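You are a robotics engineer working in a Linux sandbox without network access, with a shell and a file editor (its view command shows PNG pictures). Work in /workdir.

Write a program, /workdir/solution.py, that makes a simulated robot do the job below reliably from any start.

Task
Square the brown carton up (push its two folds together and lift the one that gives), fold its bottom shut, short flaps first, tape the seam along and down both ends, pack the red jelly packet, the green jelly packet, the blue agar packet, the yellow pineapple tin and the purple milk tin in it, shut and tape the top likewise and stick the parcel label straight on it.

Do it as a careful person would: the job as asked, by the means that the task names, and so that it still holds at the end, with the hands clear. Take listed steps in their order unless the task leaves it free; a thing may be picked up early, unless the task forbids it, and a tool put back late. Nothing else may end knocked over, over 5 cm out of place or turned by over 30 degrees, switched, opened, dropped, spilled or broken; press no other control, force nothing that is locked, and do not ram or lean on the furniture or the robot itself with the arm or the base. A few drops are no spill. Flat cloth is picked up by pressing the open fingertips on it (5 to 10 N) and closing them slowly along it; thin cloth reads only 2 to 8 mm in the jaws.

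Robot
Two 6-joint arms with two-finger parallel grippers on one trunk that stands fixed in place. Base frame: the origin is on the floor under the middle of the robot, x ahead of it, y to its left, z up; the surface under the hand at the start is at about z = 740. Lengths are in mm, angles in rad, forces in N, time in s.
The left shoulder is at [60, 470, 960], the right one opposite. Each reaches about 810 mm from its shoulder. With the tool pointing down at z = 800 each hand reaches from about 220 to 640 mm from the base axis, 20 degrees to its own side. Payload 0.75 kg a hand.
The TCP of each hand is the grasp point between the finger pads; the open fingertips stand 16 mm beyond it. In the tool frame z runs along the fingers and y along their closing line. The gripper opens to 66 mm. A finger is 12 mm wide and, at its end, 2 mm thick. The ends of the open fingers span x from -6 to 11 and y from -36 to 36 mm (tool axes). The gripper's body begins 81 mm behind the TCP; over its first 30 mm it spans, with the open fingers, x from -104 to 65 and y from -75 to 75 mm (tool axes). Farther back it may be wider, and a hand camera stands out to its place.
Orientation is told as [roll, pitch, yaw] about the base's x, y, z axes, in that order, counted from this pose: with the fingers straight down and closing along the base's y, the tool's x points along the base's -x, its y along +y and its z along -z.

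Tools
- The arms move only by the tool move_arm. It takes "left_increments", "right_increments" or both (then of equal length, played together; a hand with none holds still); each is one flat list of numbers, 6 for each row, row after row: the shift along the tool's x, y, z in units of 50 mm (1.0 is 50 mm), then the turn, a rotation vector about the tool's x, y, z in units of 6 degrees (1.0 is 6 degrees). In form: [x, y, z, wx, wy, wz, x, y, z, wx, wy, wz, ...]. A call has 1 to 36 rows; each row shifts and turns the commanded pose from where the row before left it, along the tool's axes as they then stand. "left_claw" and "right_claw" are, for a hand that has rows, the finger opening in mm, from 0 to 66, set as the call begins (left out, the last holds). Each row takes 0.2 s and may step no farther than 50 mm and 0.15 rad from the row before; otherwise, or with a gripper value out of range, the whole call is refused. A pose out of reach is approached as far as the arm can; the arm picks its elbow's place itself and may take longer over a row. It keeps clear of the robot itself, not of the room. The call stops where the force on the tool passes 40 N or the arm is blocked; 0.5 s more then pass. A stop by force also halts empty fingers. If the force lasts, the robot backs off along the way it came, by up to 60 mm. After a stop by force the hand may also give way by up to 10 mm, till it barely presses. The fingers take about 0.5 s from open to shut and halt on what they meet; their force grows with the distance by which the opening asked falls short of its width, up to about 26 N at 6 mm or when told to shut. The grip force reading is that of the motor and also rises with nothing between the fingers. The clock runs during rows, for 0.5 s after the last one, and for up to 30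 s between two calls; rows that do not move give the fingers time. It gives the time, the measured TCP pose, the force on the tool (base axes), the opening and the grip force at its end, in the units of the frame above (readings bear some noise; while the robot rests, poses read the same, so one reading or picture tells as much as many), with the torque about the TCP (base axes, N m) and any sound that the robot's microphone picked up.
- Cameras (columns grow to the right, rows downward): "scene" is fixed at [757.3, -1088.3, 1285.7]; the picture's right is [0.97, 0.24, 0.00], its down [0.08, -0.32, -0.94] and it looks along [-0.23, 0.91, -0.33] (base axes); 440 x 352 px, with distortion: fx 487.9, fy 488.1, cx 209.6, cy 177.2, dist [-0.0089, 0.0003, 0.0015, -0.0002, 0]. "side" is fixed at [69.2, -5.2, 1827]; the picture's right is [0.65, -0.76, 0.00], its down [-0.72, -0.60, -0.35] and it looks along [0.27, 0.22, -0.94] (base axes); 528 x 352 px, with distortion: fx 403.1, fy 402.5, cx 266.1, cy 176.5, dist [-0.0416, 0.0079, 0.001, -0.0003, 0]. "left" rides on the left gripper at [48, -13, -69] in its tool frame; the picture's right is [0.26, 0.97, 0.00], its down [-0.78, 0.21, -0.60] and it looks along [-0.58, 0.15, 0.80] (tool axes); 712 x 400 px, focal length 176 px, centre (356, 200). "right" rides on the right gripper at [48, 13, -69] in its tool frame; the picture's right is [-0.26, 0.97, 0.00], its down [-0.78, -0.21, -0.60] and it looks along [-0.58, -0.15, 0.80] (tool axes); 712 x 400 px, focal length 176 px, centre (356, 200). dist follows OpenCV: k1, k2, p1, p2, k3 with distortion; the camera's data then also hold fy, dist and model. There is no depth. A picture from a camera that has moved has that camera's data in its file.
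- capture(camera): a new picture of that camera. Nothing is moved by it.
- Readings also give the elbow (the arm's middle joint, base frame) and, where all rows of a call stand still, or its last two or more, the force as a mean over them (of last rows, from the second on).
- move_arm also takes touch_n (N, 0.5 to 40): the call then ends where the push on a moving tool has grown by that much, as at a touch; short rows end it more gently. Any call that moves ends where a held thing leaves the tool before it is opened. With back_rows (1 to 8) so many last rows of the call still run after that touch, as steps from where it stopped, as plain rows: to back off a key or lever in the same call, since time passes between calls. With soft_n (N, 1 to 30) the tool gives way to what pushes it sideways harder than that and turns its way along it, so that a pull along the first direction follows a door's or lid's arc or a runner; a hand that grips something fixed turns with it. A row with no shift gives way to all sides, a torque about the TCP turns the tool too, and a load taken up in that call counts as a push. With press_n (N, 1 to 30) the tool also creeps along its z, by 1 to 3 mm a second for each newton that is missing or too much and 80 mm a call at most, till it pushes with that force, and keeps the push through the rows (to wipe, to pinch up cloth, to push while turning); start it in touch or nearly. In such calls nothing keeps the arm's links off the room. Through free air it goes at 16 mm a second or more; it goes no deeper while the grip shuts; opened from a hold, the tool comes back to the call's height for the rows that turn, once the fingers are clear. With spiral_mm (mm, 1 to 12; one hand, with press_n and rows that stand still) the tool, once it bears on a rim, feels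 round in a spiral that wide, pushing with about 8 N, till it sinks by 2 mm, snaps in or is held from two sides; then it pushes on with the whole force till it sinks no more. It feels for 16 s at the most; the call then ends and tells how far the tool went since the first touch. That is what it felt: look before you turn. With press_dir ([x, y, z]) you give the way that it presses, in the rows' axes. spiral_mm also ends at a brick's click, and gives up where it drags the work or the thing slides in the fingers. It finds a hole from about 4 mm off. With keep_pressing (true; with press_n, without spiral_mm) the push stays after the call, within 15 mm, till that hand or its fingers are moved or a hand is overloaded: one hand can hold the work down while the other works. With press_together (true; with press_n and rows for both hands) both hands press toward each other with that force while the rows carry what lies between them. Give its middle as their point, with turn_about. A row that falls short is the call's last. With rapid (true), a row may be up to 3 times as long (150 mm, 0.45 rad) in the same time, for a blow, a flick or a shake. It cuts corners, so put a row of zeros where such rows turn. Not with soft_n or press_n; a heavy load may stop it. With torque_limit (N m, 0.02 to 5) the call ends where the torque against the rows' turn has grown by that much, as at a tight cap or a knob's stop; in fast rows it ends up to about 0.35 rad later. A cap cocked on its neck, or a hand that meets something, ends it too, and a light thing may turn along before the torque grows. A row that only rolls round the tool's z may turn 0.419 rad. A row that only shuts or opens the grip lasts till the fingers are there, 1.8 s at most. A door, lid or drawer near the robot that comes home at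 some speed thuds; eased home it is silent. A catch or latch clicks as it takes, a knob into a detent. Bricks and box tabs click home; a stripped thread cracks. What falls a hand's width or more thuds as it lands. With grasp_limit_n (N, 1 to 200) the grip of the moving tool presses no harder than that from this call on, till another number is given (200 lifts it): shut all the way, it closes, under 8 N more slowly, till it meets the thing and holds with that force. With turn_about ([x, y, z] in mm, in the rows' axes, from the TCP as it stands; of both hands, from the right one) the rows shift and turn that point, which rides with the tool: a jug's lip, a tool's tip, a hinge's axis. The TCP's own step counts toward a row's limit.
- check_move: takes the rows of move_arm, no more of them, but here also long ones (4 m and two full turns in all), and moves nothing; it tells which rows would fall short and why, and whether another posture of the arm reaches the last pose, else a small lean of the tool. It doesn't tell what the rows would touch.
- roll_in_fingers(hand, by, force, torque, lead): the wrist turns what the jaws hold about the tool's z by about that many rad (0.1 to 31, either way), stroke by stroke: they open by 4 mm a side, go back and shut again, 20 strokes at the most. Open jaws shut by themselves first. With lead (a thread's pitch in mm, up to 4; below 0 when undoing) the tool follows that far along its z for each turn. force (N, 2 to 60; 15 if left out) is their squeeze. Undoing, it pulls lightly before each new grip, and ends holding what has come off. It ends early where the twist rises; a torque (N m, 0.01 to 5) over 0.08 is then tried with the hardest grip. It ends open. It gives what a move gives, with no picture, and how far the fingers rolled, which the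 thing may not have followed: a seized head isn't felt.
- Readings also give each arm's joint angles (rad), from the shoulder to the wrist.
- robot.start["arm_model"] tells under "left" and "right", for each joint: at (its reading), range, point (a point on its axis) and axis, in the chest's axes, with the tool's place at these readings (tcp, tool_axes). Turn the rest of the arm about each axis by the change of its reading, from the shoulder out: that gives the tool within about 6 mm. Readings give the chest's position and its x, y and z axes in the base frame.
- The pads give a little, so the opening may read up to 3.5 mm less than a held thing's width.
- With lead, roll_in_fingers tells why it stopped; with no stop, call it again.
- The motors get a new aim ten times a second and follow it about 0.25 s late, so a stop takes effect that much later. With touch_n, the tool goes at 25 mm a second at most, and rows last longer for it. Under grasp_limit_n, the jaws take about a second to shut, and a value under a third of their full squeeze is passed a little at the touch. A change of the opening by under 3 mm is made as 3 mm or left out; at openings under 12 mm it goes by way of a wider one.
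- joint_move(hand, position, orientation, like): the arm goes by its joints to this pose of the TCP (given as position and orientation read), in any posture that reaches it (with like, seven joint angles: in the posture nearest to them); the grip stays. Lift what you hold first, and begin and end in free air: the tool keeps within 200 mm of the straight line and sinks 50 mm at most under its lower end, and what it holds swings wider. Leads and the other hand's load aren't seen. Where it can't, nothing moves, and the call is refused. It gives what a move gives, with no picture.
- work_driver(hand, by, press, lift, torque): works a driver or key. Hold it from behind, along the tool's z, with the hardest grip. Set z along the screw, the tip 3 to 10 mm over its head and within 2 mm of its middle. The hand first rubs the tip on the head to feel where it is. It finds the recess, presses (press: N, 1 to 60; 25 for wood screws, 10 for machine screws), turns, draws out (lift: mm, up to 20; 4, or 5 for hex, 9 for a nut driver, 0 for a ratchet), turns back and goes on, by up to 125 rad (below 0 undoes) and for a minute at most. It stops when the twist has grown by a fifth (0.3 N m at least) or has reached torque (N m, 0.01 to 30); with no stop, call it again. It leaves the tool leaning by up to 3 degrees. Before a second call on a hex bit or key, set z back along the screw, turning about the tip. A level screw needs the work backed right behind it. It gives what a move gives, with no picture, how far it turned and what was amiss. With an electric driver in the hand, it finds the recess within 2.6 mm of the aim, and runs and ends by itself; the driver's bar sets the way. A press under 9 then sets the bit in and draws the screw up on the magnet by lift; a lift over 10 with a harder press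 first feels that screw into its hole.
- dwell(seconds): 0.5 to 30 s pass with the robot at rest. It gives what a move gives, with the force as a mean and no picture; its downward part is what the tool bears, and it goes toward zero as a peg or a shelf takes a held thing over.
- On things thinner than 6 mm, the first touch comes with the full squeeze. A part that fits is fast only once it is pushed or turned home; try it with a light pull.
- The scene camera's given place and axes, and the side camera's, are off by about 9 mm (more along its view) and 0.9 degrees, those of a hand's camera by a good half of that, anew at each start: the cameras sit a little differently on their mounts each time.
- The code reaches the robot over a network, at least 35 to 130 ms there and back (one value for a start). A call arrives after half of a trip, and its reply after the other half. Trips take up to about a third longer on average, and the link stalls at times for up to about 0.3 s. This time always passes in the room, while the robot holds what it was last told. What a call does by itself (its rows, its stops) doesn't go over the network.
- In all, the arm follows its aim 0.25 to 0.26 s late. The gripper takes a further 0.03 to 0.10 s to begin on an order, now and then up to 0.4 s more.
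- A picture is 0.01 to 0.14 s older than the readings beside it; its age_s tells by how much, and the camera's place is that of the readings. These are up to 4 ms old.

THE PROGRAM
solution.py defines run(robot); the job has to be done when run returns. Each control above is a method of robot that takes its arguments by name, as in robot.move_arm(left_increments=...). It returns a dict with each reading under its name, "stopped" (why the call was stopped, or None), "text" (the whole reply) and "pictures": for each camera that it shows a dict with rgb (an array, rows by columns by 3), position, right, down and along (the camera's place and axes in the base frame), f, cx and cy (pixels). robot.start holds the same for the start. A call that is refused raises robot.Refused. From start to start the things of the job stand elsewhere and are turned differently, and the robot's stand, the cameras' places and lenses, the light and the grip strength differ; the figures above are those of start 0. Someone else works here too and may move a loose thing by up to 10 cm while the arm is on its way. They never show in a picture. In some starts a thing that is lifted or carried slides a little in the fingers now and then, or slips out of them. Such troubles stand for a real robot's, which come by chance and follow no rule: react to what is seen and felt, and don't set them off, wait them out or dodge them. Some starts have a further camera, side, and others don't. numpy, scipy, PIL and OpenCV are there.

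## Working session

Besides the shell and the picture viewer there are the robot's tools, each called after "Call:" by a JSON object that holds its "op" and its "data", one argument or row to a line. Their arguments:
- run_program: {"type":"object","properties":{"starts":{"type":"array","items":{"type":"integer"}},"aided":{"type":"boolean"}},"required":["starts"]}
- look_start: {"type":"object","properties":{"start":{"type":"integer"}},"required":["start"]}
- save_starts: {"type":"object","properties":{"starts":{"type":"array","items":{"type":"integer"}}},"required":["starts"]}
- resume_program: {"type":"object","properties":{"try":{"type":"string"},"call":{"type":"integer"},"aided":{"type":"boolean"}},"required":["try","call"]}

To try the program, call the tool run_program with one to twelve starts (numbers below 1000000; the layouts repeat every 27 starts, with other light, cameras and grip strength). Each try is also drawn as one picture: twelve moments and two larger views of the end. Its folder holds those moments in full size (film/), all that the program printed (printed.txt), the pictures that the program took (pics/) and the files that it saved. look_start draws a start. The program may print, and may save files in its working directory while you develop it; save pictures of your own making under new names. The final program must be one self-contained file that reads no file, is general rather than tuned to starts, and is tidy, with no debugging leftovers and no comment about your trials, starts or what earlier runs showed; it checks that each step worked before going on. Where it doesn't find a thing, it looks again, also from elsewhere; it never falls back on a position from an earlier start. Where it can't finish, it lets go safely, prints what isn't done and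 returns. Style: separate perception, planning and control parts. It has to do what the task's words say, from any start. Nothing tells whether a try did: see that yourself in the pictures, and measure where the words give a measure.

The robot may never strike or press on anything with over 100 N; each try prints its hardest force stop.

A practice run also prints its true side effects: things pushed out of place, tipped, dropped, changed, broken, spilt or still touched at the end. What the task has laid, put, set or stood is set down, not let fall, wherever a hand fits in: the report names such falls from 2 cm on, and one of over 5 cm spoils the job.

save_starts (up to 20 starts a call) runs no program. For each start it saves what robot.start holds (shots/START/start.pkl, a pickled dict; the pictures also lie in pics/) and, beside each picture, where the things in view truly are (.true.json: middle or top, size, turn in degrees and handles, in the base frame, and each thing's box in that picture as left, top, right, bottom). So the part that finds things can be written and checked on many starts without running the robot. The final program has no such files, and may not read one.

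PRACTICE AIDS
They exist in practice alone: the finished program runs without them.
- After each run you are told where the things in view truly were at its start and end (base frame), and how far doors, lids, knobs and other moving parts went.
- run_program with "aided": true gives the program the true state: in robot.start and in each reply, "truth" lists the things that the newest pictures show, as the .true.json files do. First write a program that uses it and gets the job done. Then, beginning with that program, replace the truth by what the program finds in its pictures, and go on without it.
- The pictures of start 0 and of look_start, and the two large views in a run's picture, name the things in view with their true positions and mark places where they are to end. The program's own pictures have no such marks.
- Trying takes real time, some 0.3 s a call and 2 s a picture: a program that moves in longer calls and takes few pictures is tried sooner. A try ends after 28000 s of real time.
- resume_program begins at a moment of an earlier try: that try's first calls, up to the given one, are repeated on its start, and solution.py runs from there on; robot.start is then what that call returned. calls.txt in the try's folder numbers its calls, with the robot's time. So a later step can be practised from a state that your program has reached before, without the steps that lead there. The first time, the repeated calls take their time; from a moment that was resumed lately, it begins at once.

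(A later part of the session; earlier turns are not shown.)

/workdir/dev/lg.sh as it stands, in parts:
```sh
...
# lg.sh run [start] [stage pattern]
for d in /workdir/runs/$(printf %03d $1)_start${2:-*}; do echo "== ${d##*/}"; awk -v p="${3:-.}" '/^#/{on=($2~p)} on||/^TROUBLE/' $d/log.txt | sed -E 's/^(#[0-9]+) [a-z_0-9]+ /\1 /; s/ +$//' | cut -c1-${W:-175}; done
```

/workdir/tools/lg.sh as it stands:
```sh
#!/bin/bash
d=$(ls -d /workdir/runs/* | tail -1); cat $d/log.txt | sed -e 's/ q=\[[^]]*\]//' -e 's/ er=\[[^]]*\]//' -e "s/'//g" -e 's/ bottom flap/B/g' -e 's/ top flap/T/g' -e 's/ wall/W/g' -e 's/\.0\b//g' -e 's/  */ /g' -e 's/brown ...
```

```bash
cd /workdir && for s in 135 136 137 138 141 143 145 146 147 148 156 161; do echo "== $s"; grep -E "STOP|LETGO|CHECK|TROUBLE|label \[" runs/097_start$s/log.txt | sed -E 's/\(the readings.*//; s/stopped in//; s/; the comm.*//' | cut -c1-150 | head -14; done; grep -h pinch runs/097*/log.txt | sort | uniq -c | sort -k4 | awk '{printf "%s %s ", $3,$4}'
```

```text
== 135
   LETGO Mishap('the fingers missed')
   CHECK shows_in_box False
   fit label [605 422  71] m0.70 n66 s1.0
   fit label [565 438 -19] m0.97 n77 s0.5
   fit label [604 420  69] m0.63 n47 s1.1
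   fit label [565 438 -19] m0.96 n77 s0.5
   fit label [565 437 -19] m0.97 n60 s0.7
   fit label [381  -1 -50] m1.00 n82 s0.6
   label [ -1.6 -27.7   0. ] -0.3382758917637574
== 136
   fit label [579 335  83] m0.62 n46 s1.1
   fit label [537 340  -7] m0.95 n78 s0.5
   fit label [536 340  -7] m0.93 n80 s0.5
#331 stick_label l [474 305 883] e[42 -49 40] F[6 -2 -4] g36/0  STOP left hand out of reach, approached as far as the arm can
   LETGO Stopped('left hand out of reach, approached as far as the arm can')
   fit label [535 340  -7] m0.95 n72 s0.5
#351 stick_label l [467 314 873] e[37 -39 31] F[7 -2 -4] g27/0  STOP left hand out of reach, approached as far as the arm can
   LETGO Stopped('left hand out of reach, approached as far as the arm can')
   LETGO Unreachable('the left hand cannot reach [467.0, 314.0, 881.0]')
TROUBLE stick_label Trouble('the label is not on the box')
== 137
   fit label [516 410   0] m0.73 n61 s0.5
   fit label [380  -7 -49] m1.00 n82 s0.6
   label [ -6.  -27.6   0. ] -0.24798599450357273
== 138
   fit label [650 483 -17] m0.95 n77 s0.5
   fit label [375   2 -50] m1.00 n77 s0.6
   label [ -4.3 -33.2   0. ] -0.5508318437414772
== 141
   CHECK seam_is_taped False
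   CHECK ends_are_taped False
   CHECK seam_is_taped False
   CHECK ends_are_taped False
   LETGO Mishap('the fingers missed')
   CHECK shows_in_box False
#386 tape2 r [326 151 957] e[-3 2 -24] F[-3 -17 -6] g22/25  STOP  row 4 (right hand): the force on the tool passed its limit at 40 N 
   LETGO Stopped(' row 4 (right hand): the force on the tool passed its limit at 40 N 
TROUBLE tape2 Trouble('the box is not to be found')
== 143
   LETGO Mishap('the fingers missed')
   CHECK shows_in_box False
   LETGO Mishap('the fingers missed')
   CHECK shows_in_box False
   LETGO Mishap('the fingers missed')
   CHECK shows_in_box False
   LETGO Mishap('the fingers missed')
   CHECK shows_in_box False
   LETGO Mishap('the fingers missed')
   CHECK shows_in_box False
   LETGO Mishap('the fingers missed')
   CHECK shows_in_box False
TROUBLE fill Trouble('the green jelly packet cannot be packed')
== 145
   fit label [571 291 -21] m0.96 n80 s0.5
   fit label [379  -4 -51] m1.00 n81 s0.6
   label [ -2.4 -30.5   0. ] -0.11704826934270329
== 146
   fit label [527 471 -13] m0.95 n74 s0.5
   fit label [376  -3 -49] m1.00 n80 s0.6
   label [  0.7 -30.7   0. ] 0.47534660997943945
== 147
#199 fill l [392 286 793] e[13 1 22] F[2 -2 3] g62/0  STOP  row 5 (left hand): the force on the tool passed its limit at 42 N 
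   LETGO Stopped(' row 5 (left hand): the force on the tool passed its limit at 42 N 
   CHECK shows_in_box False
   LETGO Unreachable('the right hand cannot reach [662.0, -179.0, 971.0]')
   CHECK ends_are_taped False
   CHECK ends_are_taped False
   LETGO Unreachable('the right hand cannot reach [643.0, -176.0, 883.0]')
   CHECK ends_are_taped False
   CHECK ends_are_taped False
TROUBLE tape2 Trouble('the box is not to be found')
== 148
   fit label [531 425   3] m0.65 n54 s0.5
   fit label [375   1 -48] m1.00 n81 s0.6
   label [ -2.5 -30.2   0. ] 0.710693512002635
== 156
#198 fill l [418 319 787] e[-3 -13 18] F[0 0 3] g63/2  STOP  row 5 (left hand): the force on the tool passed its limit at 46 N 
   LETGO Stopped(' row 5 (left hand): the force on the tool passed its limit at 46 N 
   CHECK shows_in_box False
   fit label [528 393 -16] m0.98 n82 s0.5
   fit label [378   2 -51] m0.99 n72 s0.6
   label [ -4.8 -27.2   0. ] -1.3223502608870277
== 161
#42 park_gun r [387 -346 875] e[-82 -15 -104] F[-3 -1 -2] g1/0  STOP  row 8 (right hand): the held thing left the tool
   LETGO Stopped(' row 8 (right hand): the held thing left the tool
   LETGO Mishap('the fingers missed')
   fit label [556 277 -29] m0.97 n78 s0.5
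   fit label [374  -5 -50] m1.00 n81 s0.6
   label [ -3.6 -30.9   0. ] -0.8826350590216023
[2.9, 2.6] [2.6, 2.6] [2.7, 2.7] [2.8, 2.8] [2.7, 2.9] [2.6, 2.9] [2.9, 2.9] [3.0, 3.0] [2.8, 3.1] 
```

```bash
cd /workdir && ls && wc -l prog/* && cat dev/go.sh dev/lg.sh dev/build.sh && cat prog/0_base.py
```

```text
__pycache__
dev
exp
pics
prog
runs
shots
solution.py
src
start0
tools
view
x
  170 prog/0_base.py
  657 prog/1_see.py
  630 prog/2_plan.py
  152 prog/3_control.py
  604 prog/4_job.py
 2213 total
#!/bin/bash
# go.sh "last stage or list" "peek stages" [experiment file]: resumes by itself from the matching saved state
cd /workdir
cat > /tmp/go.py <<Q
PEEK = set('$2'.split()); WATCH = '$WATCH'.split()
ALL = 'survey park_gun square stand_up fold_bottom tape1 turn_box fill fold_top tape2 return_gun stick_label'.split()
STAGES = '$1'.split()
if len(STAGES) == 1 and STAGES[0] in ALL: STAGES = ALL[:ALL.index(STAGES[0]) + 1]
def variant():
    n = int(open('/tmp/variant').read()); open('/tmp/variant', 'w').write(str(n + 1)); log('variant', n); return n
$([ -n "$3" ] && cat $3)
def run(robot): develop(robot, STAGES)
Q
echo ${V:-0} > /tmp/variant
dev/build.sh dev/harness.py /tmp/go.py
#!/bin/bash
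# lg.sh run [start] [stage pattern]
for d in /workdir/runs/$(printf %03d $1)_start${2:-*}; do echo "== ${d##*/}"; awk -v p="${3:-.}" '/^#/{on=($2~p)} on||/^TROUBLE/' $d/log.txt | sed -E 's/^(#[0-9]+) [a-z_0-9]+ /\1 /; s/ +$//' | cut -c1-${W:-175}; done
#!/bin/bash
cd /workdir; cat prog/[0-9]_*.py "$@" > solution.py; python3 -m py_compile solution.py && wc -l solution.py
"""Square up, fold, tape, pack and label a carton with two arms.

Lengths are in mm, forces in N, joint angles in rad and all other angles in degrees.
The file has five parts: geometry, perception, planning, control and the job.
"""
from contextlib import suppress
from dataclasses import astuple, dataclass, field, replace
from typing import Callable

import cv2
import numpy as np
from scipy.ndimage import map_coordinates
from scipy.spatial.transform import Rotation

# ======================================================================================
# Geometry
# ======================================================================================

DEG = np.pi / 180
X, Y, Z = np.eye(3)
ZERO = np.zeros(3)
HANDS = ('left', 'right')
SIDES = (('left', 1), ('right', -1))
TABLE = 740.0
DOWN = np.diag([-1.0, 1.0, -1.0])


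class Trouble(Exception):
    """A step can't be carried out, or didn't work."""


class Mishap(Trouble):
    """An attempt went wrong in a way that another one may put right."""


class Unreachable(Mishap):
    """A planned move lies beyond an arm's reach."""


def vec(*values):
    return np.array(values, float)


def unit(v):
    return v / np.linalg.norm(v)


def turn(rotvec):
    return cv2.Rodrigues(np.asarray(rotvec, float))[0]


def about(axis, degrees):
    return turn(axis * degrees * DEG)


def rotvec(R):
    return Rotation.from_matrix(R).as_rotvec()


def sin(degrees):
    return np.sin(degrees * DEG)


def cos(degrees):
    return np.cos(degrees * DEG)


def heading(v):
    return np.arctan2(v[1], v[0]) / DEG


def wrap(degrees, middle=0.0, period=360.0):
    """The equivalent angle that lies nearest to middle."""
    return middle + (degrees - middle + period / 2) % period - period / 2


def aim(azimuth, tilt, roll=0.0):
    """Tool axes: fingers tilted from straight down toward an azimuth, then rolled."""
    return about(Z, azimuth) @ about(Y, -tilt) @ DOWN @ about(Z, roll)


@dataclass(frozen=True)
class Spot:
    """Where a thing stands on the table: u runs along it, v across it."""
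    x: float
    y: float
    yaw: float

    @property
    def U(self):
        return vec(cos(self.yaw), sin(self.yaw), 0)

    @property
    def V(self):
        return vec(-sin(self.yaw), cos(self.yaw), 0)

    def at(self, u=0.0, v=0.0, height=0.0):
        return vec(self.x, self.y, TABLE + height) + u * self.U + v * self.V

    def local(self, point):
        return about(Z, -self.yaw) @ (point - self.at())

    def shifted(self, u=0.0, v=0.0, yaw=0.0):
        return Spot(*self.at(u, v)[:2], self.yaw + yaw)

    def toward(self, other, share):
        return Spot(self.x + (other.x - self.x) * share, self.y + (other.y - self.y) * share,
                    self.yaw + (other.yaw - self.yaw) * share)

    def distance(self, other):
        return np.hypot(self.x - other.x, self.y - other.y)


SHOULDER = {'left': vec(60, 470, 960), 'right': vec(60, -470, 960)}
JOINT_LOW = vec(-3.054, -1.815, 0.42, -3.054, -1.832, -3.054)
JOINT_HIGH = vec(3.054, 1.2217, 3.106, 3.054, 2.199, 3.054)
MIRROR = vec(-1, 1, 1, -1, 1, -1)
UPPER_ARM, FOREARM, HAND_LENGTH, ELBOW_OFFSET = 305.9, 300.0, 199.8, 0.196
FLANGE = np.array([[0, 0, 1.0], [0, 1, 0], [-1, 0, 0]])
TIP = 16.0


@dataclass
class Posture:
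    """An arm at given joint angles."""
    p: np.ndarray
    R: np.ndarray
    axes: np.ndarray
    pivots: np.ndarray

    def jacobian(self, point):
        """How a point on the tool shifts, and the tool turns, with each joint."""
        return np.vstack([np.cross(self.axes, point - self.pivots).T, self.axes.T])


def forward(hand, q):
    base = turn(Z * q[0])
    lean = q[1] + ELBOW_OFFSET
    shoulder = SHOULDER[hand]
    elbow = shoulder + base @ vec(np.sin(lean), 0, np.cos(lean)) * UPPER_ARM
    forearm = base @ turn(Y * (q[1] + q[2] - np.pi / 2))
    wrist = elbow + FOREARM * forearm[:, 0]
    rolled = forearm @ turn(X * q[3])
    R = rolled @ turn(Y * q[4]) @ turn(X * q[5]) @ FLANGE
    axes = np.array([Z, base[:, 1], base[:, 1], forearm[:, 0], rolled[:, 1], R[:, 2]])
    pivots = np.array([shoulder, shoulder, elbow, wrist, wrist, wrist])
    return Posture(wrist + HAND_LENGTH * R[:, 2], R, axes, pivots)


def inverse(hand, p, R, wrist_up=False):
    """Joint angles for a tool pose, or None where it is out of reach."""
    d = p - HAND_LENGTH * R[:, 2] - SHOULDER[hand]
    c = (d @ d - UPPER_ARM ** 2 - FOREARM ** 2) / (2 * UPPER_ARM * FOREARM)
    if abs(c) > 1:
        return None
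    bend = np.arccos(c)
    q0 = np.arctan2(d[1], d[0])
    q1 = (np.arctan2(np.hypot(d[0], d[1]), d[2]) - ELBOW_OFFSET
          - np.arctan2(FOREARM * np.sin(bend), UPPER_ARM + FOREARM * c))
    q2 = bend + ELBOW_OFFSET
    M = (turn(Z * q0) @ turn(Y * (q1 + q2 - np.pi / 2))).T @ R @ FLANGE.T
    s = -1 if wrist_up else 1
    q = vec(q0, q1, q2, np.arctan2(s * M[1, 0], -s * M[2, 0]),
            s * np.arccos(np.clip(M[0, 0], -1, 1)), np.arctan2(s * M[0, 1], s * M[0, 2]))
    return q if np.all(q > JOINT_LOW + 0.02) and np.all(q < JOINT_HIGH - 0.02) else None


def read_joints(reply, hand):
    q = np.delete(np.array(reply[hand + '_joint angles'], float), 2)
    return q * MIRROR if hand == 'left' else q
```

```bash
cd /workdir && cat prog/1_see.py
```

```text
# ======================================================================================
# Perception
# ======================================================================================

# ---- Cameras -------------------------------------------------------------------------

FINGERS_OPEN = ([(0, 116), (130, 130), (305, 136), (322, 160), (190, 400), (0, 400)],
                [(404, 168), (430, 166), (520, 220), (640, 236), (712, 280), (712, 400), (450, 400)])
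FINGERS_ANY = ([(0, 116), (130, 130), (330, 136), (712, 190), (712, 400), (0, 400)],)
CALIBRATION_SPREAD = np.r_[[0.6 * DEG] * 3, [2 * DEG] * 3, [4.0] * 3, [0.35 * DEG] * 3]
VIEW_SPREAD = np.r_[[0.4] * 3, [0.08 * DEG] * 3]


class Calibration:
    """Per hand: six joint offsets, the camera's shift and turn on its mount, and its tint."""

    def __init__(self):
        self.values = {hand: np.zeros(12) for hand in HANDS}
        self.tint = {hand: np.zeros(2) for hand in HANDS}
        self.light = dict.fromkeys(HANDS, 180.0)

    def joints(self, hand):
        return self.values[hand][:6]


class View:
    """One picture of a hand camera, with the joint readings that go with it."""

    def __init__(self, hand, q, gap, picture, calibration):
        self.hand, self.q, self.calibration = hand, q, calibration
        self.rgb = np.asarray(picture['rgb'], np.float32)
        self.f, self.centre = picture['f'], vec(picture['cx'], picture['cy']) - 0.5
        read = forward(hand, q)
        axes = np.column_stack([picture['right'], picture['down'], picture['along']])
        self.mount_p = read.R.T @ (vec(*picture['position']) - read.p)
        self.mount_R = read.R.T @ Rotation.from_matrix(axes).as_matrix()
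        self.free = np.ones(self.rgb.shape[:2], np.uint8)
        for outline in FINGERS_OPEN if gap > 63 else FINGERS_ANY:
            cv2.fillPoly(self.free, [np.array(outline, np.int32)], 0)
        if hand == 'right':
            self.free = self.free[:, ::-1].copy()
        smooth = cv2.GaussianBlur(self.rgb, (0, 0), 0.8) + 3
        self.bright = smooth.max(2)
        self.chroma = np.log(smooth[..., :2] / smooth[..., 1:])
        self.maps = {}
        self.place()

    def place(self):
        values = self.calibration.values[self.hand]
        self.tool = forward(self.hand, self.q + values[:6])
        self.p = self.tool.p + self.tool.R @ (self.mount_p + values[6:9])
        self.R = self.tool.R @ turn(values[9:]) @ self.mount_R

    def twist_by_calibration(self):
        return np.hstack([self.tool.jacobian(self.p), np.kron(np.eye(2), self.tool.R)])

    def project(self, points):
        """Pixels of points; what lies behind the camera lands far outside the picture."""
        seen = (points - self.p) @ self.R
        depth = seen[..., 2:]
        return np.where(depth > 10, self.centre + self.f * seen[..., :2] / np.maximum(depth, 10), -1e4)

    def rays(self, pixels):
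        return np.c_[(pixels - self.centre) / self.f, np.ones(len(pixels))] @ self.R.T

    def shows(self, pixels):
        height, width = self.free.shape
        column, row = np.rint(np.clip(pixels, -1, 9999)).astype(int).T
        inside = (column > 0) & (row > 0) & (column < width - 1) & (row < height - 1)
        return (inside & (self.free[row * inside, column * inside] > 0)).T

    def colour(self, kind):
        """For each pixel, from 0 to 1, how much it looks like this kind of surface."""
        if kind not in self.maps:
            a, b = np.moveaxis(self.chroma - self.calibration.tint[self.hand].astype(np.float32), 2, 0)
            value = COLOURS[kind](a, b, self.bright / self.calibration.light[self.hand]).astype(np.float32)
            if kind in PRINTED:
                value = cv2.morphologyEx(value, cv2.MORPH_CLOSE, np.ones((5, 5), np.uint8))
            self.maps[kind] = value
        return self.maps[kind]

    def sample(self, image, pixels):
        return map_coordinates(image, [pixels[..., 1], pixels[..., 0]], order=1, mode='nearest')

    def colour_at(self, kind, points):
        """The colour's values at points, and which of them are in view."""
        pixels = self.project(points)
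        return self.sample(self.colour(kind), pixels), self.shows(pixels)


# ---- Colours: a = log(red / green) and b = log(green / blue), both less the table's ----

def ramp(value, zero, one):
    return np.clip((value - zero) / (one - zero), 0, 1)


def brownness(a, b, light, most):
    along, off = (0.135 * a + 0.2 * b) / 0.0582, np.abs(0.2 * a - 0.135 * b) / 0.241
    return (ramp(along, 0.15, 0.8) * ramp(along, most + 0.5, most) * ramp(light, 0.1, 0.16)
            * ramp(off - 0.05 * along, 0.08, 0.04))


def hue(direction, width, weak, strong):
    """A colour that lies within width degrees of a direction in the plane of a and b."""
    def likeness(a, b, light):
        along, off = a * cos(direction) + b * sin(direction), b * cos(direction) - a * sin(direction)
        return (ramp(along, weak, strong) * ramp(np.abs(off) - along * np.tan(width * DEG), 0.08, 0.02)
                * ramp(light, 0.05, 0.1))
    return likeness


PRINTED = ('red', 'green', 'blue', 'label')
COLOURS = {
    'gun': hue(-6, 14, 0.15, 0.45),
    'red': hue(-14, 14, 0.15, 0.5),
    'green': hue(142, 22, 0.1, 0.35),
    'blue': hue(240, 16, 0.25, 0.45),
    'yellow': hue(79, 10, 0.2, 0.5),
    'purple': hue(-62, 20, 0.15, 0.35),
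    'label': lambda a, b, light: ramp(light, 0.38, 0.6) * ramp(a + b, -0.06, -0.14) * ramp(np.hypot(a, b), 0.4, 0.3),
    'pale': lambda a, b, light: np.log(light + 0.05) - 3 * np.hypot(a + 0.08, b + 0.08),
    'card': lambda a, b, light: brownness(a, b, light, 1.7),
    'taped card': lambda a, b, light: brownness(a, b, light, 6.0),
    'tape': lambda a, b, light: (brownness(a, b, light, 6.0) - brownness(a, b, light, 2.2)) * ramp(light, 0.3, 0.5),
    'robot': lambda a, b, light: ramp(light, 0.45, 0.35) * ramp(a + b, 0.2, 0.05),
}


def measure_tint(views):
    """The table's colour and brightness as these views of one camera show it."""
    points = np.array([(x, y, TABLE) for x in range(320, 680, 12) for y in range(-500, 500, 12)], float)
    found = []
    for view in views:
        pixels = view.project(points)
        column, row = pixels[view.shows(pixels)].astype(int).T
        found.append(np.c_[view.chroma[row, column], view.bright[row, column]])
    found = np.concatenate(found)
    found = found[found[:, 2] > 0.6 * np.percentile(found[:, 2], 70)]
    warmth = found[:, 0] + found[:, 1]
    table = found[np.abs(warmth - np.percentile(warmth, 35)) < 0.1]
    return np.median(table[:, :2], axis=0), float(np.median(table[:, 2]))


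# ---- Shapes: a model is a list of (prism, axes, place) ---------------------------------

class Prism:
    """A convex outline, counter-clockwise in x and y, drawn out along z.

    One that isn't coloured only hides what lies behind it.
    """

    def __init__(self, outline, low, high, spacing, coloured=True):
        self.coloured = coloured
        outline = np.array(outline, float)
        n = len(outline)
        sides = np.roll(outline, -1, 0) - outline
        outward = np.c_[sides[:, 1], -sides[:, 0], np.zeros(n)] / np.linalg.norm(sides, axis=1)[:, None]
        self.normals = np.vstack([outward, -Z, Z])
        self.offsets = np.r_[(outward[:, :2] * outline).sum(1), -low, high]
        points, directions, faces = [], [], []
        for i in range(n):
            a, b = outline[i], outline[(i + 1) % n]
            for start, end, pair in ((vec(*a, low), vec(*b, low), (i, n)),
                                     (vec(*a, high), vec(*b, high), (i, n + 1)),
                                     (vec(*a, low), vec(*a, high), (i, (i - 1) % n))):
                count = int(round(np.linalg.norm(end - start) / spacing))
                points += [start + (end - start) * (k + 0.5) / count for k in range(count)]
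                directions += [unit(end - start)] * count
                faces += [pair] * count
        self.points, self.directions, self.faces = map(np.array, (points, directions, faces))

    def rim(self, eye):
        """Which edge points lie on the outline as seen from eye."""
        facing = self.normals @ eye > self.offsets
        return (facing[self.faces[:, 0]] != facing[self.faces[:, 1]]) & self.coloured

    def depth(self, eye, rays):
        """How far along each ray it is met; infinite where it isn't."""
        slope = rays @ self.normals.T
        reach = (self.offsets - self.normals @ eye) / np.where(np.abs(slope) < 1e-9, 1e-9, slope)
        enter = np.where(slope < 0, reach, 0).max(1)
        return np.where(enter < np.where(slope >= 0, reach, np.inf).min(1), enter, np.inf)


def block(xs, ys, zs, spacing=6.0, coloured=True):
    corners = [(xs[0], ys[0]), (xs[1], ys[0]), (xs[1], ys[1]), (xs[0], ys[1])]
    return Prism(corners, *zs, spacing, coloured)


def drum(radius, zs, x=0.0, y=0.0, coloured=True):
    corners = [(x + radius * cos(a), y + radius * sin(a)) for a in range(0, 360, 10)]
    return Prism(corners, *zs, radius * 10 * DEG, coloured)


def standing(shapes, spot, height=0.0):
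    return [(shape, about(Z, spot.yaw), spot.at(height=height)) for shape in shapes]


def depth_of(model, eye, rays):
    return np.min([shape.depth((eye - p) @ R, rays @ R) for shape, R, p in model], axis=0)


# The carton: inner length and width, board, flap length, and the hinges' heights over its middle.
LENGTH, WIDTH, BOARD, FLAP = 210.0, 150.0, 3.5, 75.5
LONG_HINGE, SHORT_HINGE = 45.5, 42.0
HALF_LENGTH, HALF_WIDTH = LENGTH / 2 + BOARD, WIDTH / 2 + BOARD
STANDING, SITTING, FLOOR = LONG_HINGE + FLAP, LONG_HINGE + BOARD / 2, 2 * BOARD
WALLS = [block((0, side), (-BOARD, 0), (-hinge, hinge))
         for side, hinge in ((LENGTH, LONG_HINGE), (WIDTH, SHORT_HINGE))]
FLAPS = [block((4, side - 4), (-BOARD / 2, BOARD / 2), (0, FLAP)) for side in (LENGTH, WIDTH)]


def carton(spot, middle, shear=90.0, flaps=(0, 0, 0, 0)):
    """The carton with its middle so high over the table, or lying on a long wall (None).

    flaps are the upper ones' angles, inward from upright: near, right, far and left.
    """
    across = WIDTH * vec(cos(shear), sin(shear), 0)
    corners = [-X * LENGTH / 2, X * LENGTH / 2, X * LENGTH / 2 + across, -X * LENGTH / 2 + across]
    if middle is None:
        R, p = about(Z, spot.yaw) @ about(X, 90), spot.at(height=BOARD + 1)
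    else:
        R = about(Z, spot.yaw)
        p = spot.at(height=middle) - R @ across / 2
    model = []
    for i, (corner, way) in enumerate(zip(corners, (0, shear, 180, 180 + shear))):
        wall, hinge = R @ about(Z, way), (LONG_HINGE, SHORT_HINGE)[i % 2]
        start = p + R @ corner
        model.append((WALLS[i % 2], wall, start))
        model.append((FLAPS[i % 2], wall @ about(X, -flaps[i]), start + wall @ vec(0, -BOARD / 2, hinge)))
        model.append((FLAPS[i % 2], wall @ about(X, -90 if middle == SITTING else 180),
                      start + wall @ vec(0, -BOARD / 2, -hinge)))
    return model


# The tape gun, in its own axes: x along the handle toward the roller, z along the roll's axle.
GUN_END, GUN_AXIS, ROLLER = 153.0, 29.0, vec(144, -33, -5)
HANDLE = Prism([(10.2, -12), (10.2, 12), (7.5, 15), (-7.5, 15), (-10.2, 12), (-10.2, -12), (-7.5, -15),
                (7.5, -15)], -148.5, -19, 4.0)
GUN_PARTS = [drum(36.5, (25.5, 26), 39, 27), drum(53, (-25, 24), 39, 27, coloured=False),
             block((-40, 100), (-16, 46), (-29, -26), coloured=False)]


def gun(R, p):
    return [(HANDLE, R @ np.column_stack([Y, Z, X]), p)] + [(shape, R, p) for shape in GUN_PARTS]


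def lying_gun(spot, flipped):
    """The gun with its roller ahead along the spot's u, or turned end over end."""
    return gun(about(Z, spot.yaw) @ about(Y, 180 * flipped), spot.at(height=GUN_AXIS))


@dataclass(frozen=True)
class Hold:
    """How the gun lies in the fingers: its angle to them, and its middle in the tool's axes."""
    tilt: float
    x: float
    z: float

    @property
    def R(self):
        return about(Y, self.tilt - 90)

    @property
    def roller(self):
        return vec(self.x, 0, self.z) + self.R @ ROLLER

    def model(self, tool):
        return gun(tool.R @ self.R, tool.p + tool.R @ vec(self.x, 0, self.z))


USUAL_HOLD = Hold(53.0, 47.0, 40.0)


@dataclass(frozen=True)
class Good:
    """A thing to be packed; a tin has the radius of its lid's coloured middle."""
    name: str
    length: float
    width: float
    height: float
    lid: float = 0.0

    @property
    def kind(self):
        return self.name.split()[0]

    def shapes(self):
        x, y, z = self.length / 2, self.width / 2, self.height
        if self.lid:
            return [drum(self.lid, (z - 0.5, z))]
        return [block((-x, x), (-0.42 * y, y), (z - 0.5, z), 3), block((-x, 0.5 - x), (-y, y), (0, z), 3),
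                block((x - 0.5, x), (-y, y), (0, z), 3),
                block((1 - x, x - 1), (1 - y, y - 1), (0, z - 1), coloured=False)]


GOODS = (Good('red jelly packet', 75, 50, 30), Good('green jelly packet', 75, 50, 30),
         Good('blue agar packet', 70, 42, 24), Good('yellow pineapple tin', 52, 52, 36, lid=22.7),
         Good('purple milk tin', 48, 48, 34, lid=21.5))
LABEL_LENGTH, LABEL_WIDTH, FEEDER = 114.0, 76.0, 75.0
LABEL = [block((-LABEL_LENGTH / 2, LABEL_LENGTH / 2), (-LABEL_WIDTH / 2, LABEL_WIDTH / 2), (-0.2, 0), 4)]


# ---- Fitting a model's outline to pictures ---------------------------------------------

@dataclass
class Outline:
    """Points on a model's outline in one view."""
    part: np.ndarray
    local: np.ndarray
    pixels: np.ndarray
    outward: np.ndarray

    def points(self, model):
        R, p = (np.array([piece[i] for piece in model]) for i in (1, 2))
        return np.einsum('nij,nj->ni', R[self.part], self.local) + p[self.part]


def outline_of(view, model):
    """The outline of a model's coloured parts, as far as it is in view."""
    coloured, others = ([piece for piece in model if piece[0].coloured == flag] for flag in (True, False))
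    rims = [shape.rim((view.p - p) @ R) for shape, R, p in model]
    part = np.concatenate([np.full(rim.sum(), i) for i, rim in enumerate(rims)])
    local = np.concatenate([shape.points[rim] for (shape, _, _), rim in zip(model, rims)])
    along = np.concatenate([shape.directions[rim] @ R.T for (shape, R, _), rim in zip(model, rims)])
    points = Outline(part, local, None, None).points(model)
    pixels = view.project(points)
    tangent = view.project(points + along) - pixels
    size = np.linalg.norm(tangent, axis=1)
    keep = np.flatnonzero(view.shows(pixels) & (size > 0.1) & (size < 30))
    normal = tangent[keep, ::-1] * (1, -1) / size[keep, None]
    ahead, behind = (depth_of(coloured, view.p, view.rays(pixels[keep] + k * normal)) < np.inf
                     for k in (0.7, -0.7))
    normal[ahead] *= -1
    good = (ahead != behind) & (depth_of(coloured, view.p, view.rays(pixels[keep] + 3 * normal)) == np.inf)
    if others:
        good &= depth_of(others, view.p, points[keep] - view.p) > 0.98
    keep = keep[good]
    return Outline(part[keep], local[keep], pixels[keep], normal[good])


def find_edges(view, outline, kind, reach):
    """How far outward of each outline point the colour ends, and how clearly (0 to 1)."""
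    offsets = np.arange(-reach - 3, reach + 4)
    line = outline.pixels[:, None] + offsets[:, None] * outline.outward[:, None]
    inside = view.sample(view.colour(kind), line)
    barred = ~view.shows(line)
    if kind != 'label':
        barred |= view.sample(view.colour('robot'), line) > 0.5
    score = (inside[:, :-6] + inside[:, 1:-5] - inside[:, 5:-1] - inside[:, 6:]) / 2
    score += 0.3 * (inside[:, 2:-4] - inside[:, 4:-2])
    score[barred[:, :-6] | barred[:, 6:]] = 0
    best = (score * (1 - 0.4 * np.abs(offsets[3:-3]) / reach)).argmax(1)
    rows = np.arange(len(best))
    near = line[rows[:, None], best[:, None] + np.arange(7)]
    colours = np.stack([view.sample(view.rgb[..., c], near) for c in range(3)], axis=-1)
    colours = np.concatenate([colours, np.full((len(best), 7, 1), 14.0)], axis=-1)
    pure = colours[:, [0, 6]]
    mix = np.linalg.solve(pure @ pure.transpose(0, 2, 1) + 1e-3 * np.eye(2), pure @ colours.transpose(0, 2, 1))
    share = np.clip(mix[:, 0] / np.maximum(mix.sum(1), 0.05), 0, 1)
    shift = offsets[3:-3][best] - 2.5 + share[:, 1:6].sum(1)
    hidden = barred[:, reach:reach + 7].any(1)
    return shift, ramp(score[rows, best], 0.3, 0.8), hidden


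def pixel_gradient(view, points, direction):
    """How the pixel of each point moves along its direction as the point moves."""
    seen = (points - view.p) @ view.R
    depth = seen[:, 2:]
    return (view.f * np.c_[direction, -(direction * seen[:, :2]).sum(1) / depth[:, 0]] / depth) @ view.R.T


@dataclass
class Fit:
    values: np.ndarray
    spread: np.ndarray
    match: float
    count: int

    @property
    def spot(self):
        return Spot(*self.values[:3])


def fit(views, build, start, spread, kind, reaches=(8, 5, 3, 3), calibration=None):
    """Move the values of build(values) till its outline lies on the colour's edges.

    With a calibration, that is fitted too. match is the share of the outline that is found.
    """
    start, n = np.array(start, float), len(start)
    values = start.copy()
    prior = np.r_[spread, CALIBRATION_SPREAD, CALIBRATION_SPREAD] if calibration else np.array(spread, float)
    for reach in reaches:
        model = build(values)
        nudged = [build(values + 0.05 * e) for e in np.eye(n)]
        systems, seen = [], 0
        for view in views:
            outline = outline_of(view, model)
            if len(outline.part) < 3:
                continue
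            shift, clear, hidden = find_edges(view, outline, kind, reach)
            seen += (~hidden | (clear > 0)).sum()
            points = outline.points(model)
            gradient = pixel_gradient(view, points, outline.outward)
            by_camera = -np.c_[gradient, np.cross(points - view.p, gradient)]
            J = np.zeros((len(points), len(prior)))
            for i, other in enumerate(nudged):
                J[:, i] = (gradient * (outline.points(other) - points)).sum(1) / 0.05
            if calibration:
                first = n + 12 * HANDS.index(view.hand)
                J[:, first:first + 12] = by_camera @ view.twist_by_calibration()
            systems.append((J * prior, by_camera * VIEW_SPREAD, shift, clear))
        gone = np.r_[values - start, *calibration.values.values()] if calibration else values - start
        change, covariance, errors = solve_robustly(systems, gone / prior, max(0.6, reach / 5))
        change *= prior
        values += change[:n]
        if calibration:
            for i, hand in enumerate(HANDS):
                calibration.values[hand] += change[n + 12 * i:n + 12 * i + 12]
            for view in views:
                view.place()
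    found = int((errors < 1.5).sum())
    return Fit(values, (np.sqrt(np.diag(covariance)) * prior)[:n], found / max(seen, 1), found)


def solve_robustly(systems, gone, scale):
    """Least squares that lets strays go and lets each camera lie a little off its place."""
    errors = [np.zeros(len(system[2])) for system in systems]
    for width in (8 * scale, 3 * scale, 1.5 * scale, scale, scale):
        H, g, kept = np.eye(len(gone)), -gone, []
        for (J, C, shift, clear), error in zip(systems, errors):
            weight = clear / (1 + (error / width) ** 2) ** 2 / (1.3 * scale) ** 2
            Jw, Cw = J.T * weight, C.T * weight
            own = np.linalg.solve(Cw @ C + np.eye(6), Cw)
            H = H + Jw @ J - Jw @ C @ (own @ J)
            g = g + Jw @ shift - Jw @ C @ (own @ shift)
            kept.append(own)
        change = np.linalg.solve(H, g)
        errors = [left - C @ (own @ left) for (J, C, shift, _), own in zip(systems, kept)
                  for left in [shift - J @ change]]
    errors = [np.where(system[3] > 0, np.abs(error), 99) for system, error in zip(systems, errors)]
    return change, np.linalg.inv(H), np.concatenate(errors + [[]])


# ---- Finding things --------------------------------------------------------------------

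CELL, SEARCH_RADIUS = 2.0, 160.0


def plan_of(views, kind, height, near=None):
    """The colour on a level plane, from -0.5 to 0.5, and 0 where no view shows it."""
    reach = SEARCH_RADIUS + 180
    xs, ys = ((200, 760), (-760, 760)) if near is None else ((c - reach, c + reach) for c in (near.x, near.y))
    x, y = np.meshgrid(np.arange(*xs, CELL), np.arange(*ys, CELL))
    points = np.stack([x, y, np.full_like(x, TABLE + height)], -1)
    total, weights = np.zeros((2, *x.shape))
    for view in views:
        value, shown = view.colour_at(kind, points)
        weight = shown * max(view.p[2] - TABLE - height, 1) ** 1.5 / np.linalg.norm(points - view.p, axis=-1) ** 2.5
        total += (value - 0.5) * weight
        weights += weight
    return points, (total / np.maximum(weights, 1e-12)).astype(np.float32)


def footprint(model):
    """A model at the origin, seen from above, as a pattern: plus inside, minus around it."""
    coloured = [piece for piece in model if piece[0].coloured]
    size = max(np.linalg.norm((shape.points @ R.T + p)[:, :2], axis=1).max() for shape, R, p in coloured)
    steps = CELL * np.arange(-(size // CELL) - 8, size // CELL + 9)
    x, y = np.meshgrid(steps, steps)
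    rays = np.c_[x.ravel(), y.ravel(), np.full(x.size, -1e5)]
    inside = (depth_of(coloured, Z * (TABLE + 1e5), rays) < np.inf).reshape(x.shape).astype(np.uint8)
    around = cv2.dilate(inside, cv2.getStructuringElement(cv2.MORPH_ELLIPSE, (15, 15))) - inside
    return (inside / inside.sum() - around / around.sum()).astype(np.float32)


def likely_spots(views, build, kind, height, near=None, yaws=range(-180, 180, 10), avoid=None):
    """Where the model's footprint fits the colour best: up to three spots, the likeliest first."""
    points, plan = plan_of(views, kind, height, near)
    pattern = footprint(build(Spot(0, 0, 0)))
    middle = (len(pattern) // 2,) * 2
    scores = np.array([cv2.filter2D(plan, -1, cv2.warpAffine(pattern, cv2.getRotationMatrix2D(middle, -yaw, 1),
                                                             pattern.shape), borderType=cv2.BORDER_CONSTANT)
                       for yaw in yaws])
    best = scores.max(0)

    def within(spot, radius):
        return np.hypot(points[..., 0] - spot.x, points[..., 1] - spot.y) < radius
    if near:
        best[~within(near, SEARCH_RADIUS)] = 0
    if avoid:
        best[within(avoid, 170)] = 0
    spots, least = [], max(0.15, 0.6 * best.max())
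    while len(spots) < 3 and best.max() > least:
        cell = np.unravel_index(best.argmax(), best.shape)
        spots.append(Spot(*points[cell][:2], yaws[scores[:, cell[0], cell[1]].argmax()]))
        best[within(spots[-1], 30)] = 0
    return spots


def best_fit(views, build, guesses, spread, kind, reaches=(12, 8, 5, 3, 3), least=0.6):
    """The best of the fits that begin at these guesses, or None where none is convincing."""
    fits = [fit(views, build, guess, spread, kind, reaches) for guess in guesses]
    fits = [f for f in fits if f.match >= least and f.count >= 20 and f.spread[:2].max() < 4]
    return max(fits, key=lambda f: f.match * f.count ** 0.2, default=None)


@dataclass(frozen=True)
class Sought:
    """A thing on the table: its model at a spot, its colour and the height of its top."""
    name: str
    build: Callable
    kind: str
    height: float
    yaws: range = range(-90, 90, 6)

    def guess(self, views, near=None, avoid=None):
        return likely_spots(views, self.build, self.kind, self.height, near, self.yaws, avoid)

    def find(self, views, near):
        found = best_fit(views, lambda v: self.build(Spot(*v)), map(astuple, self.guess(views, near)),
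                         (10, 10, 10), self.kind, (7, 5, 3, 3))
        return found and found.spot


def sought_gun(flipped):
    return Sought('tape gun', lambda spot: lying_gun(spot, flipped), 'gun', GUN_AXIS + 15)


def sought_good(good, floor=0.0):
    shapes = good.shapes()
    return Sought(good.name, lambda spot: standing(shapes, spot, floor), good.kind, floor + good.height,
                  range(1) if good.lid else range(-180, 0, 10))


def sought_label(height=FEEDER):
    return Sought('label', lambda spot: standing(LABEL, spot, height), 'label', height)


SOUGHT_CARTON = Sought('carton', lambda spot: carton(spot, None, 2.0), 'card', 8, range(-180, 0, 6))


def find_good(views, good, near):
    """A packet's colour leaves out a pale stripe, which may run along either side."""
    sought = sought_good(good)
    spot = sought.find(views, near)
    if spot is None or good.lid:
        return spot
    turned = spot.shifted(v=0.29 * good.width, yaw=180)

    def paleness(s):
        stripe = np.array([s.at(u, v * good.width, good.height) for u in range(-28, 29, 4) for v in (-0.42, -0.3)])
        return sum(np.median(view.colour_at('pale', stripe)[0]) for view in views)
    if paleness(turned) > paleness(spot):
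        spot = fit(views, lambda v: sought.build(Spot(*v)), astuple(turned), (5, 5, 5), good.kind, (4, 3, 3)).spot
    return replace(spot, yaw=wrap(spot.yaw, -90, 180))


def find_gun(views, near, flipped):
    """The gun's spot and whether it lies flipped: unflipped, it shows its coloured hub."""
    for state in (False, True):
        spot = sought_gun(state).find(views, near.shifted(u=168 * (flipped - state)))
        if spot and (state or coloured_at(views, 'gun', spot.at(39, 27, GUN_AXIS + 26), 22) > 0.6):
            return spot, state
    return None


def coloured_at(views, kind, point, radius):
    """What share of a level ring round a point has the colour."""
    ring = np.array([point + radius * vec(cos(a), sin(a), 0) for a in range(0, 360, 20)])
    values = np.concatenate([value[shown] for value, shown in (view.colour_at(kind, ring) for view in views)])
    return (values > 0.5).mean() if len(values) else 0.0


def find_hold(views, tool):
    found = best_fit(views, lambda v: Hold(*v).model(tool), [astuple(USUAL_HOLD)], (8, 10, 10), 'gun',
                     (20, 12, 8, 5, 3, 3), 0.5)
    return found and Hold(*found.values)


def calibrate(views, calibration):
    """Fit the arms' and the cameras' errors to the flat carton; gives its spot, or None."""
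    for hand in HANDS:
        calibration.values[hand][:] = 0
    for view in views:
        view.place()
    for hand in HANDS:
        calibration.tint[hand], calibration.light[hand] = measure_tint([v for v in views if v.hand == hand])
    for spot in SOUGHT_CARTON.guess(views)[:1]:
        found = fit(views, lambda v: SOUGHT_CARTON.build(Spot(*v)), astuple(spot), (30, 30, 10),
                    'card', (30, 24, 16, 10, 6, 4, 3, 3), calibration=calibration)
        if found.match > 0.75:
            return found.spot
    return None


def find_lying(views, near, shear):
    """The carton on a long wall: values are that wall's spot and the shear."""
    guesses = [(*astuple(near), guess) for guess in (shear, 80, 55, 25)]
    guesses += [(*astuple(spot), 2) for spot in SOUGHT_CARTON.guess(views, near)[:1]]
    return best_fit(views, lambda v: carton(Spot(*v[:3]), None, v[3]), guesses, (20, 20, 10, 15), 'card',
                    (24, 16, 10, 6, 4, 3), 0.7)


def find_box(views, guess, middle, flaps=(0, 0, 0, 0), kind='card', least=0.6):
    """The opened carton near a guess: values are its spot, its shear and its upper flaps' angles."""
    def build(v):
        return carton(Spot(*v[:3]), middle, v[3], v[4:])

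    def search(spots):
        return best_fit(views, build, [(*astuple(spot), 90, *flaps) for spot in spots],
                        (20, 20, 10, 8, *[12] * 4), kind, (24, 16, 10, 6, 4, 3), least)
    return search([guess]) or search([guess.shifted(55 * cos(a), 55 * sin(a)) for a in range(0, 360, 60)])


# ---- Telling whether a step has worked -------------------------------------------------

def shows_in_box(views, good, spot):
    """Whether a patch of the good's colour lies within the box's walls."""
    cells = np.array([spot.at(u, v, FLOOR + good.height) for u in range(-100, 101, 4) for v in range(-70, 71, 4)])
    return any((value[shown] > 0.5).sum() > 35
               for value, shown in (view.colour_at(good.kind, cells) for view in views))


def stands_out(views, here, beside, normal):
    """Whether a face has another colour at some of its points than beside them."""
    for view in views:
        pixels = [view.project(np.array(points)) for points in (here, beside)]
        pixels = [p[view.shows(p)] for p in pixels]
        if unit(view.p - here[0]) @ normal > 0.2 and min(map(len, pixels)) > 3:
            a, b = (np.log(np.median(view.rgb[tuple(np.rint(p).astype(int).T[::-1])], axis=0) + 3) for p in pixels)
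            if np.linalg.norm(a - b) > 0.12:
                return True
    return False


def shows_tape(views, spot, top):
    """Whether the middle of a level face has the tape's colour."""
    points = np.array([spot.at(u, v, top) for u in range(-60, 61, 10) for v in (-10, 10)])
    tape = np.concatenate([value[shown] for value, shown in (view.colour_at('tape', points) for view in views)])
    return (tape > 0.5).sum() > len(tape) / 2


def seam_is_taped(views, spot, top):
    """Whether tape lies on both long flaps, all along the seam."""
    def patch(u, vs):
        return [spot.at(u + du, v, top) for du in range(-15, 16, 5) for v in vs]
    return all(stands_out(views, patch(u, (side * 6, side * 10)), patch(u, (side * 46, side * 54)), Z)
               for u in (-80, -40, 0, 40, 80) for side in (-1, 1))


def ends_are_taped(views, spot, top):
    def patch(end, vs):
        return [spot.at(end * HALF_LENGTH, v, top - under) for under in range(14, 29, 2) for v in vs]
    return all(stands_out(views, patch(end, (-10, 0, 10)), patch(end, (-54, -44, 44, 54)), end * spot.U)
               for end in (-1, 1))
```

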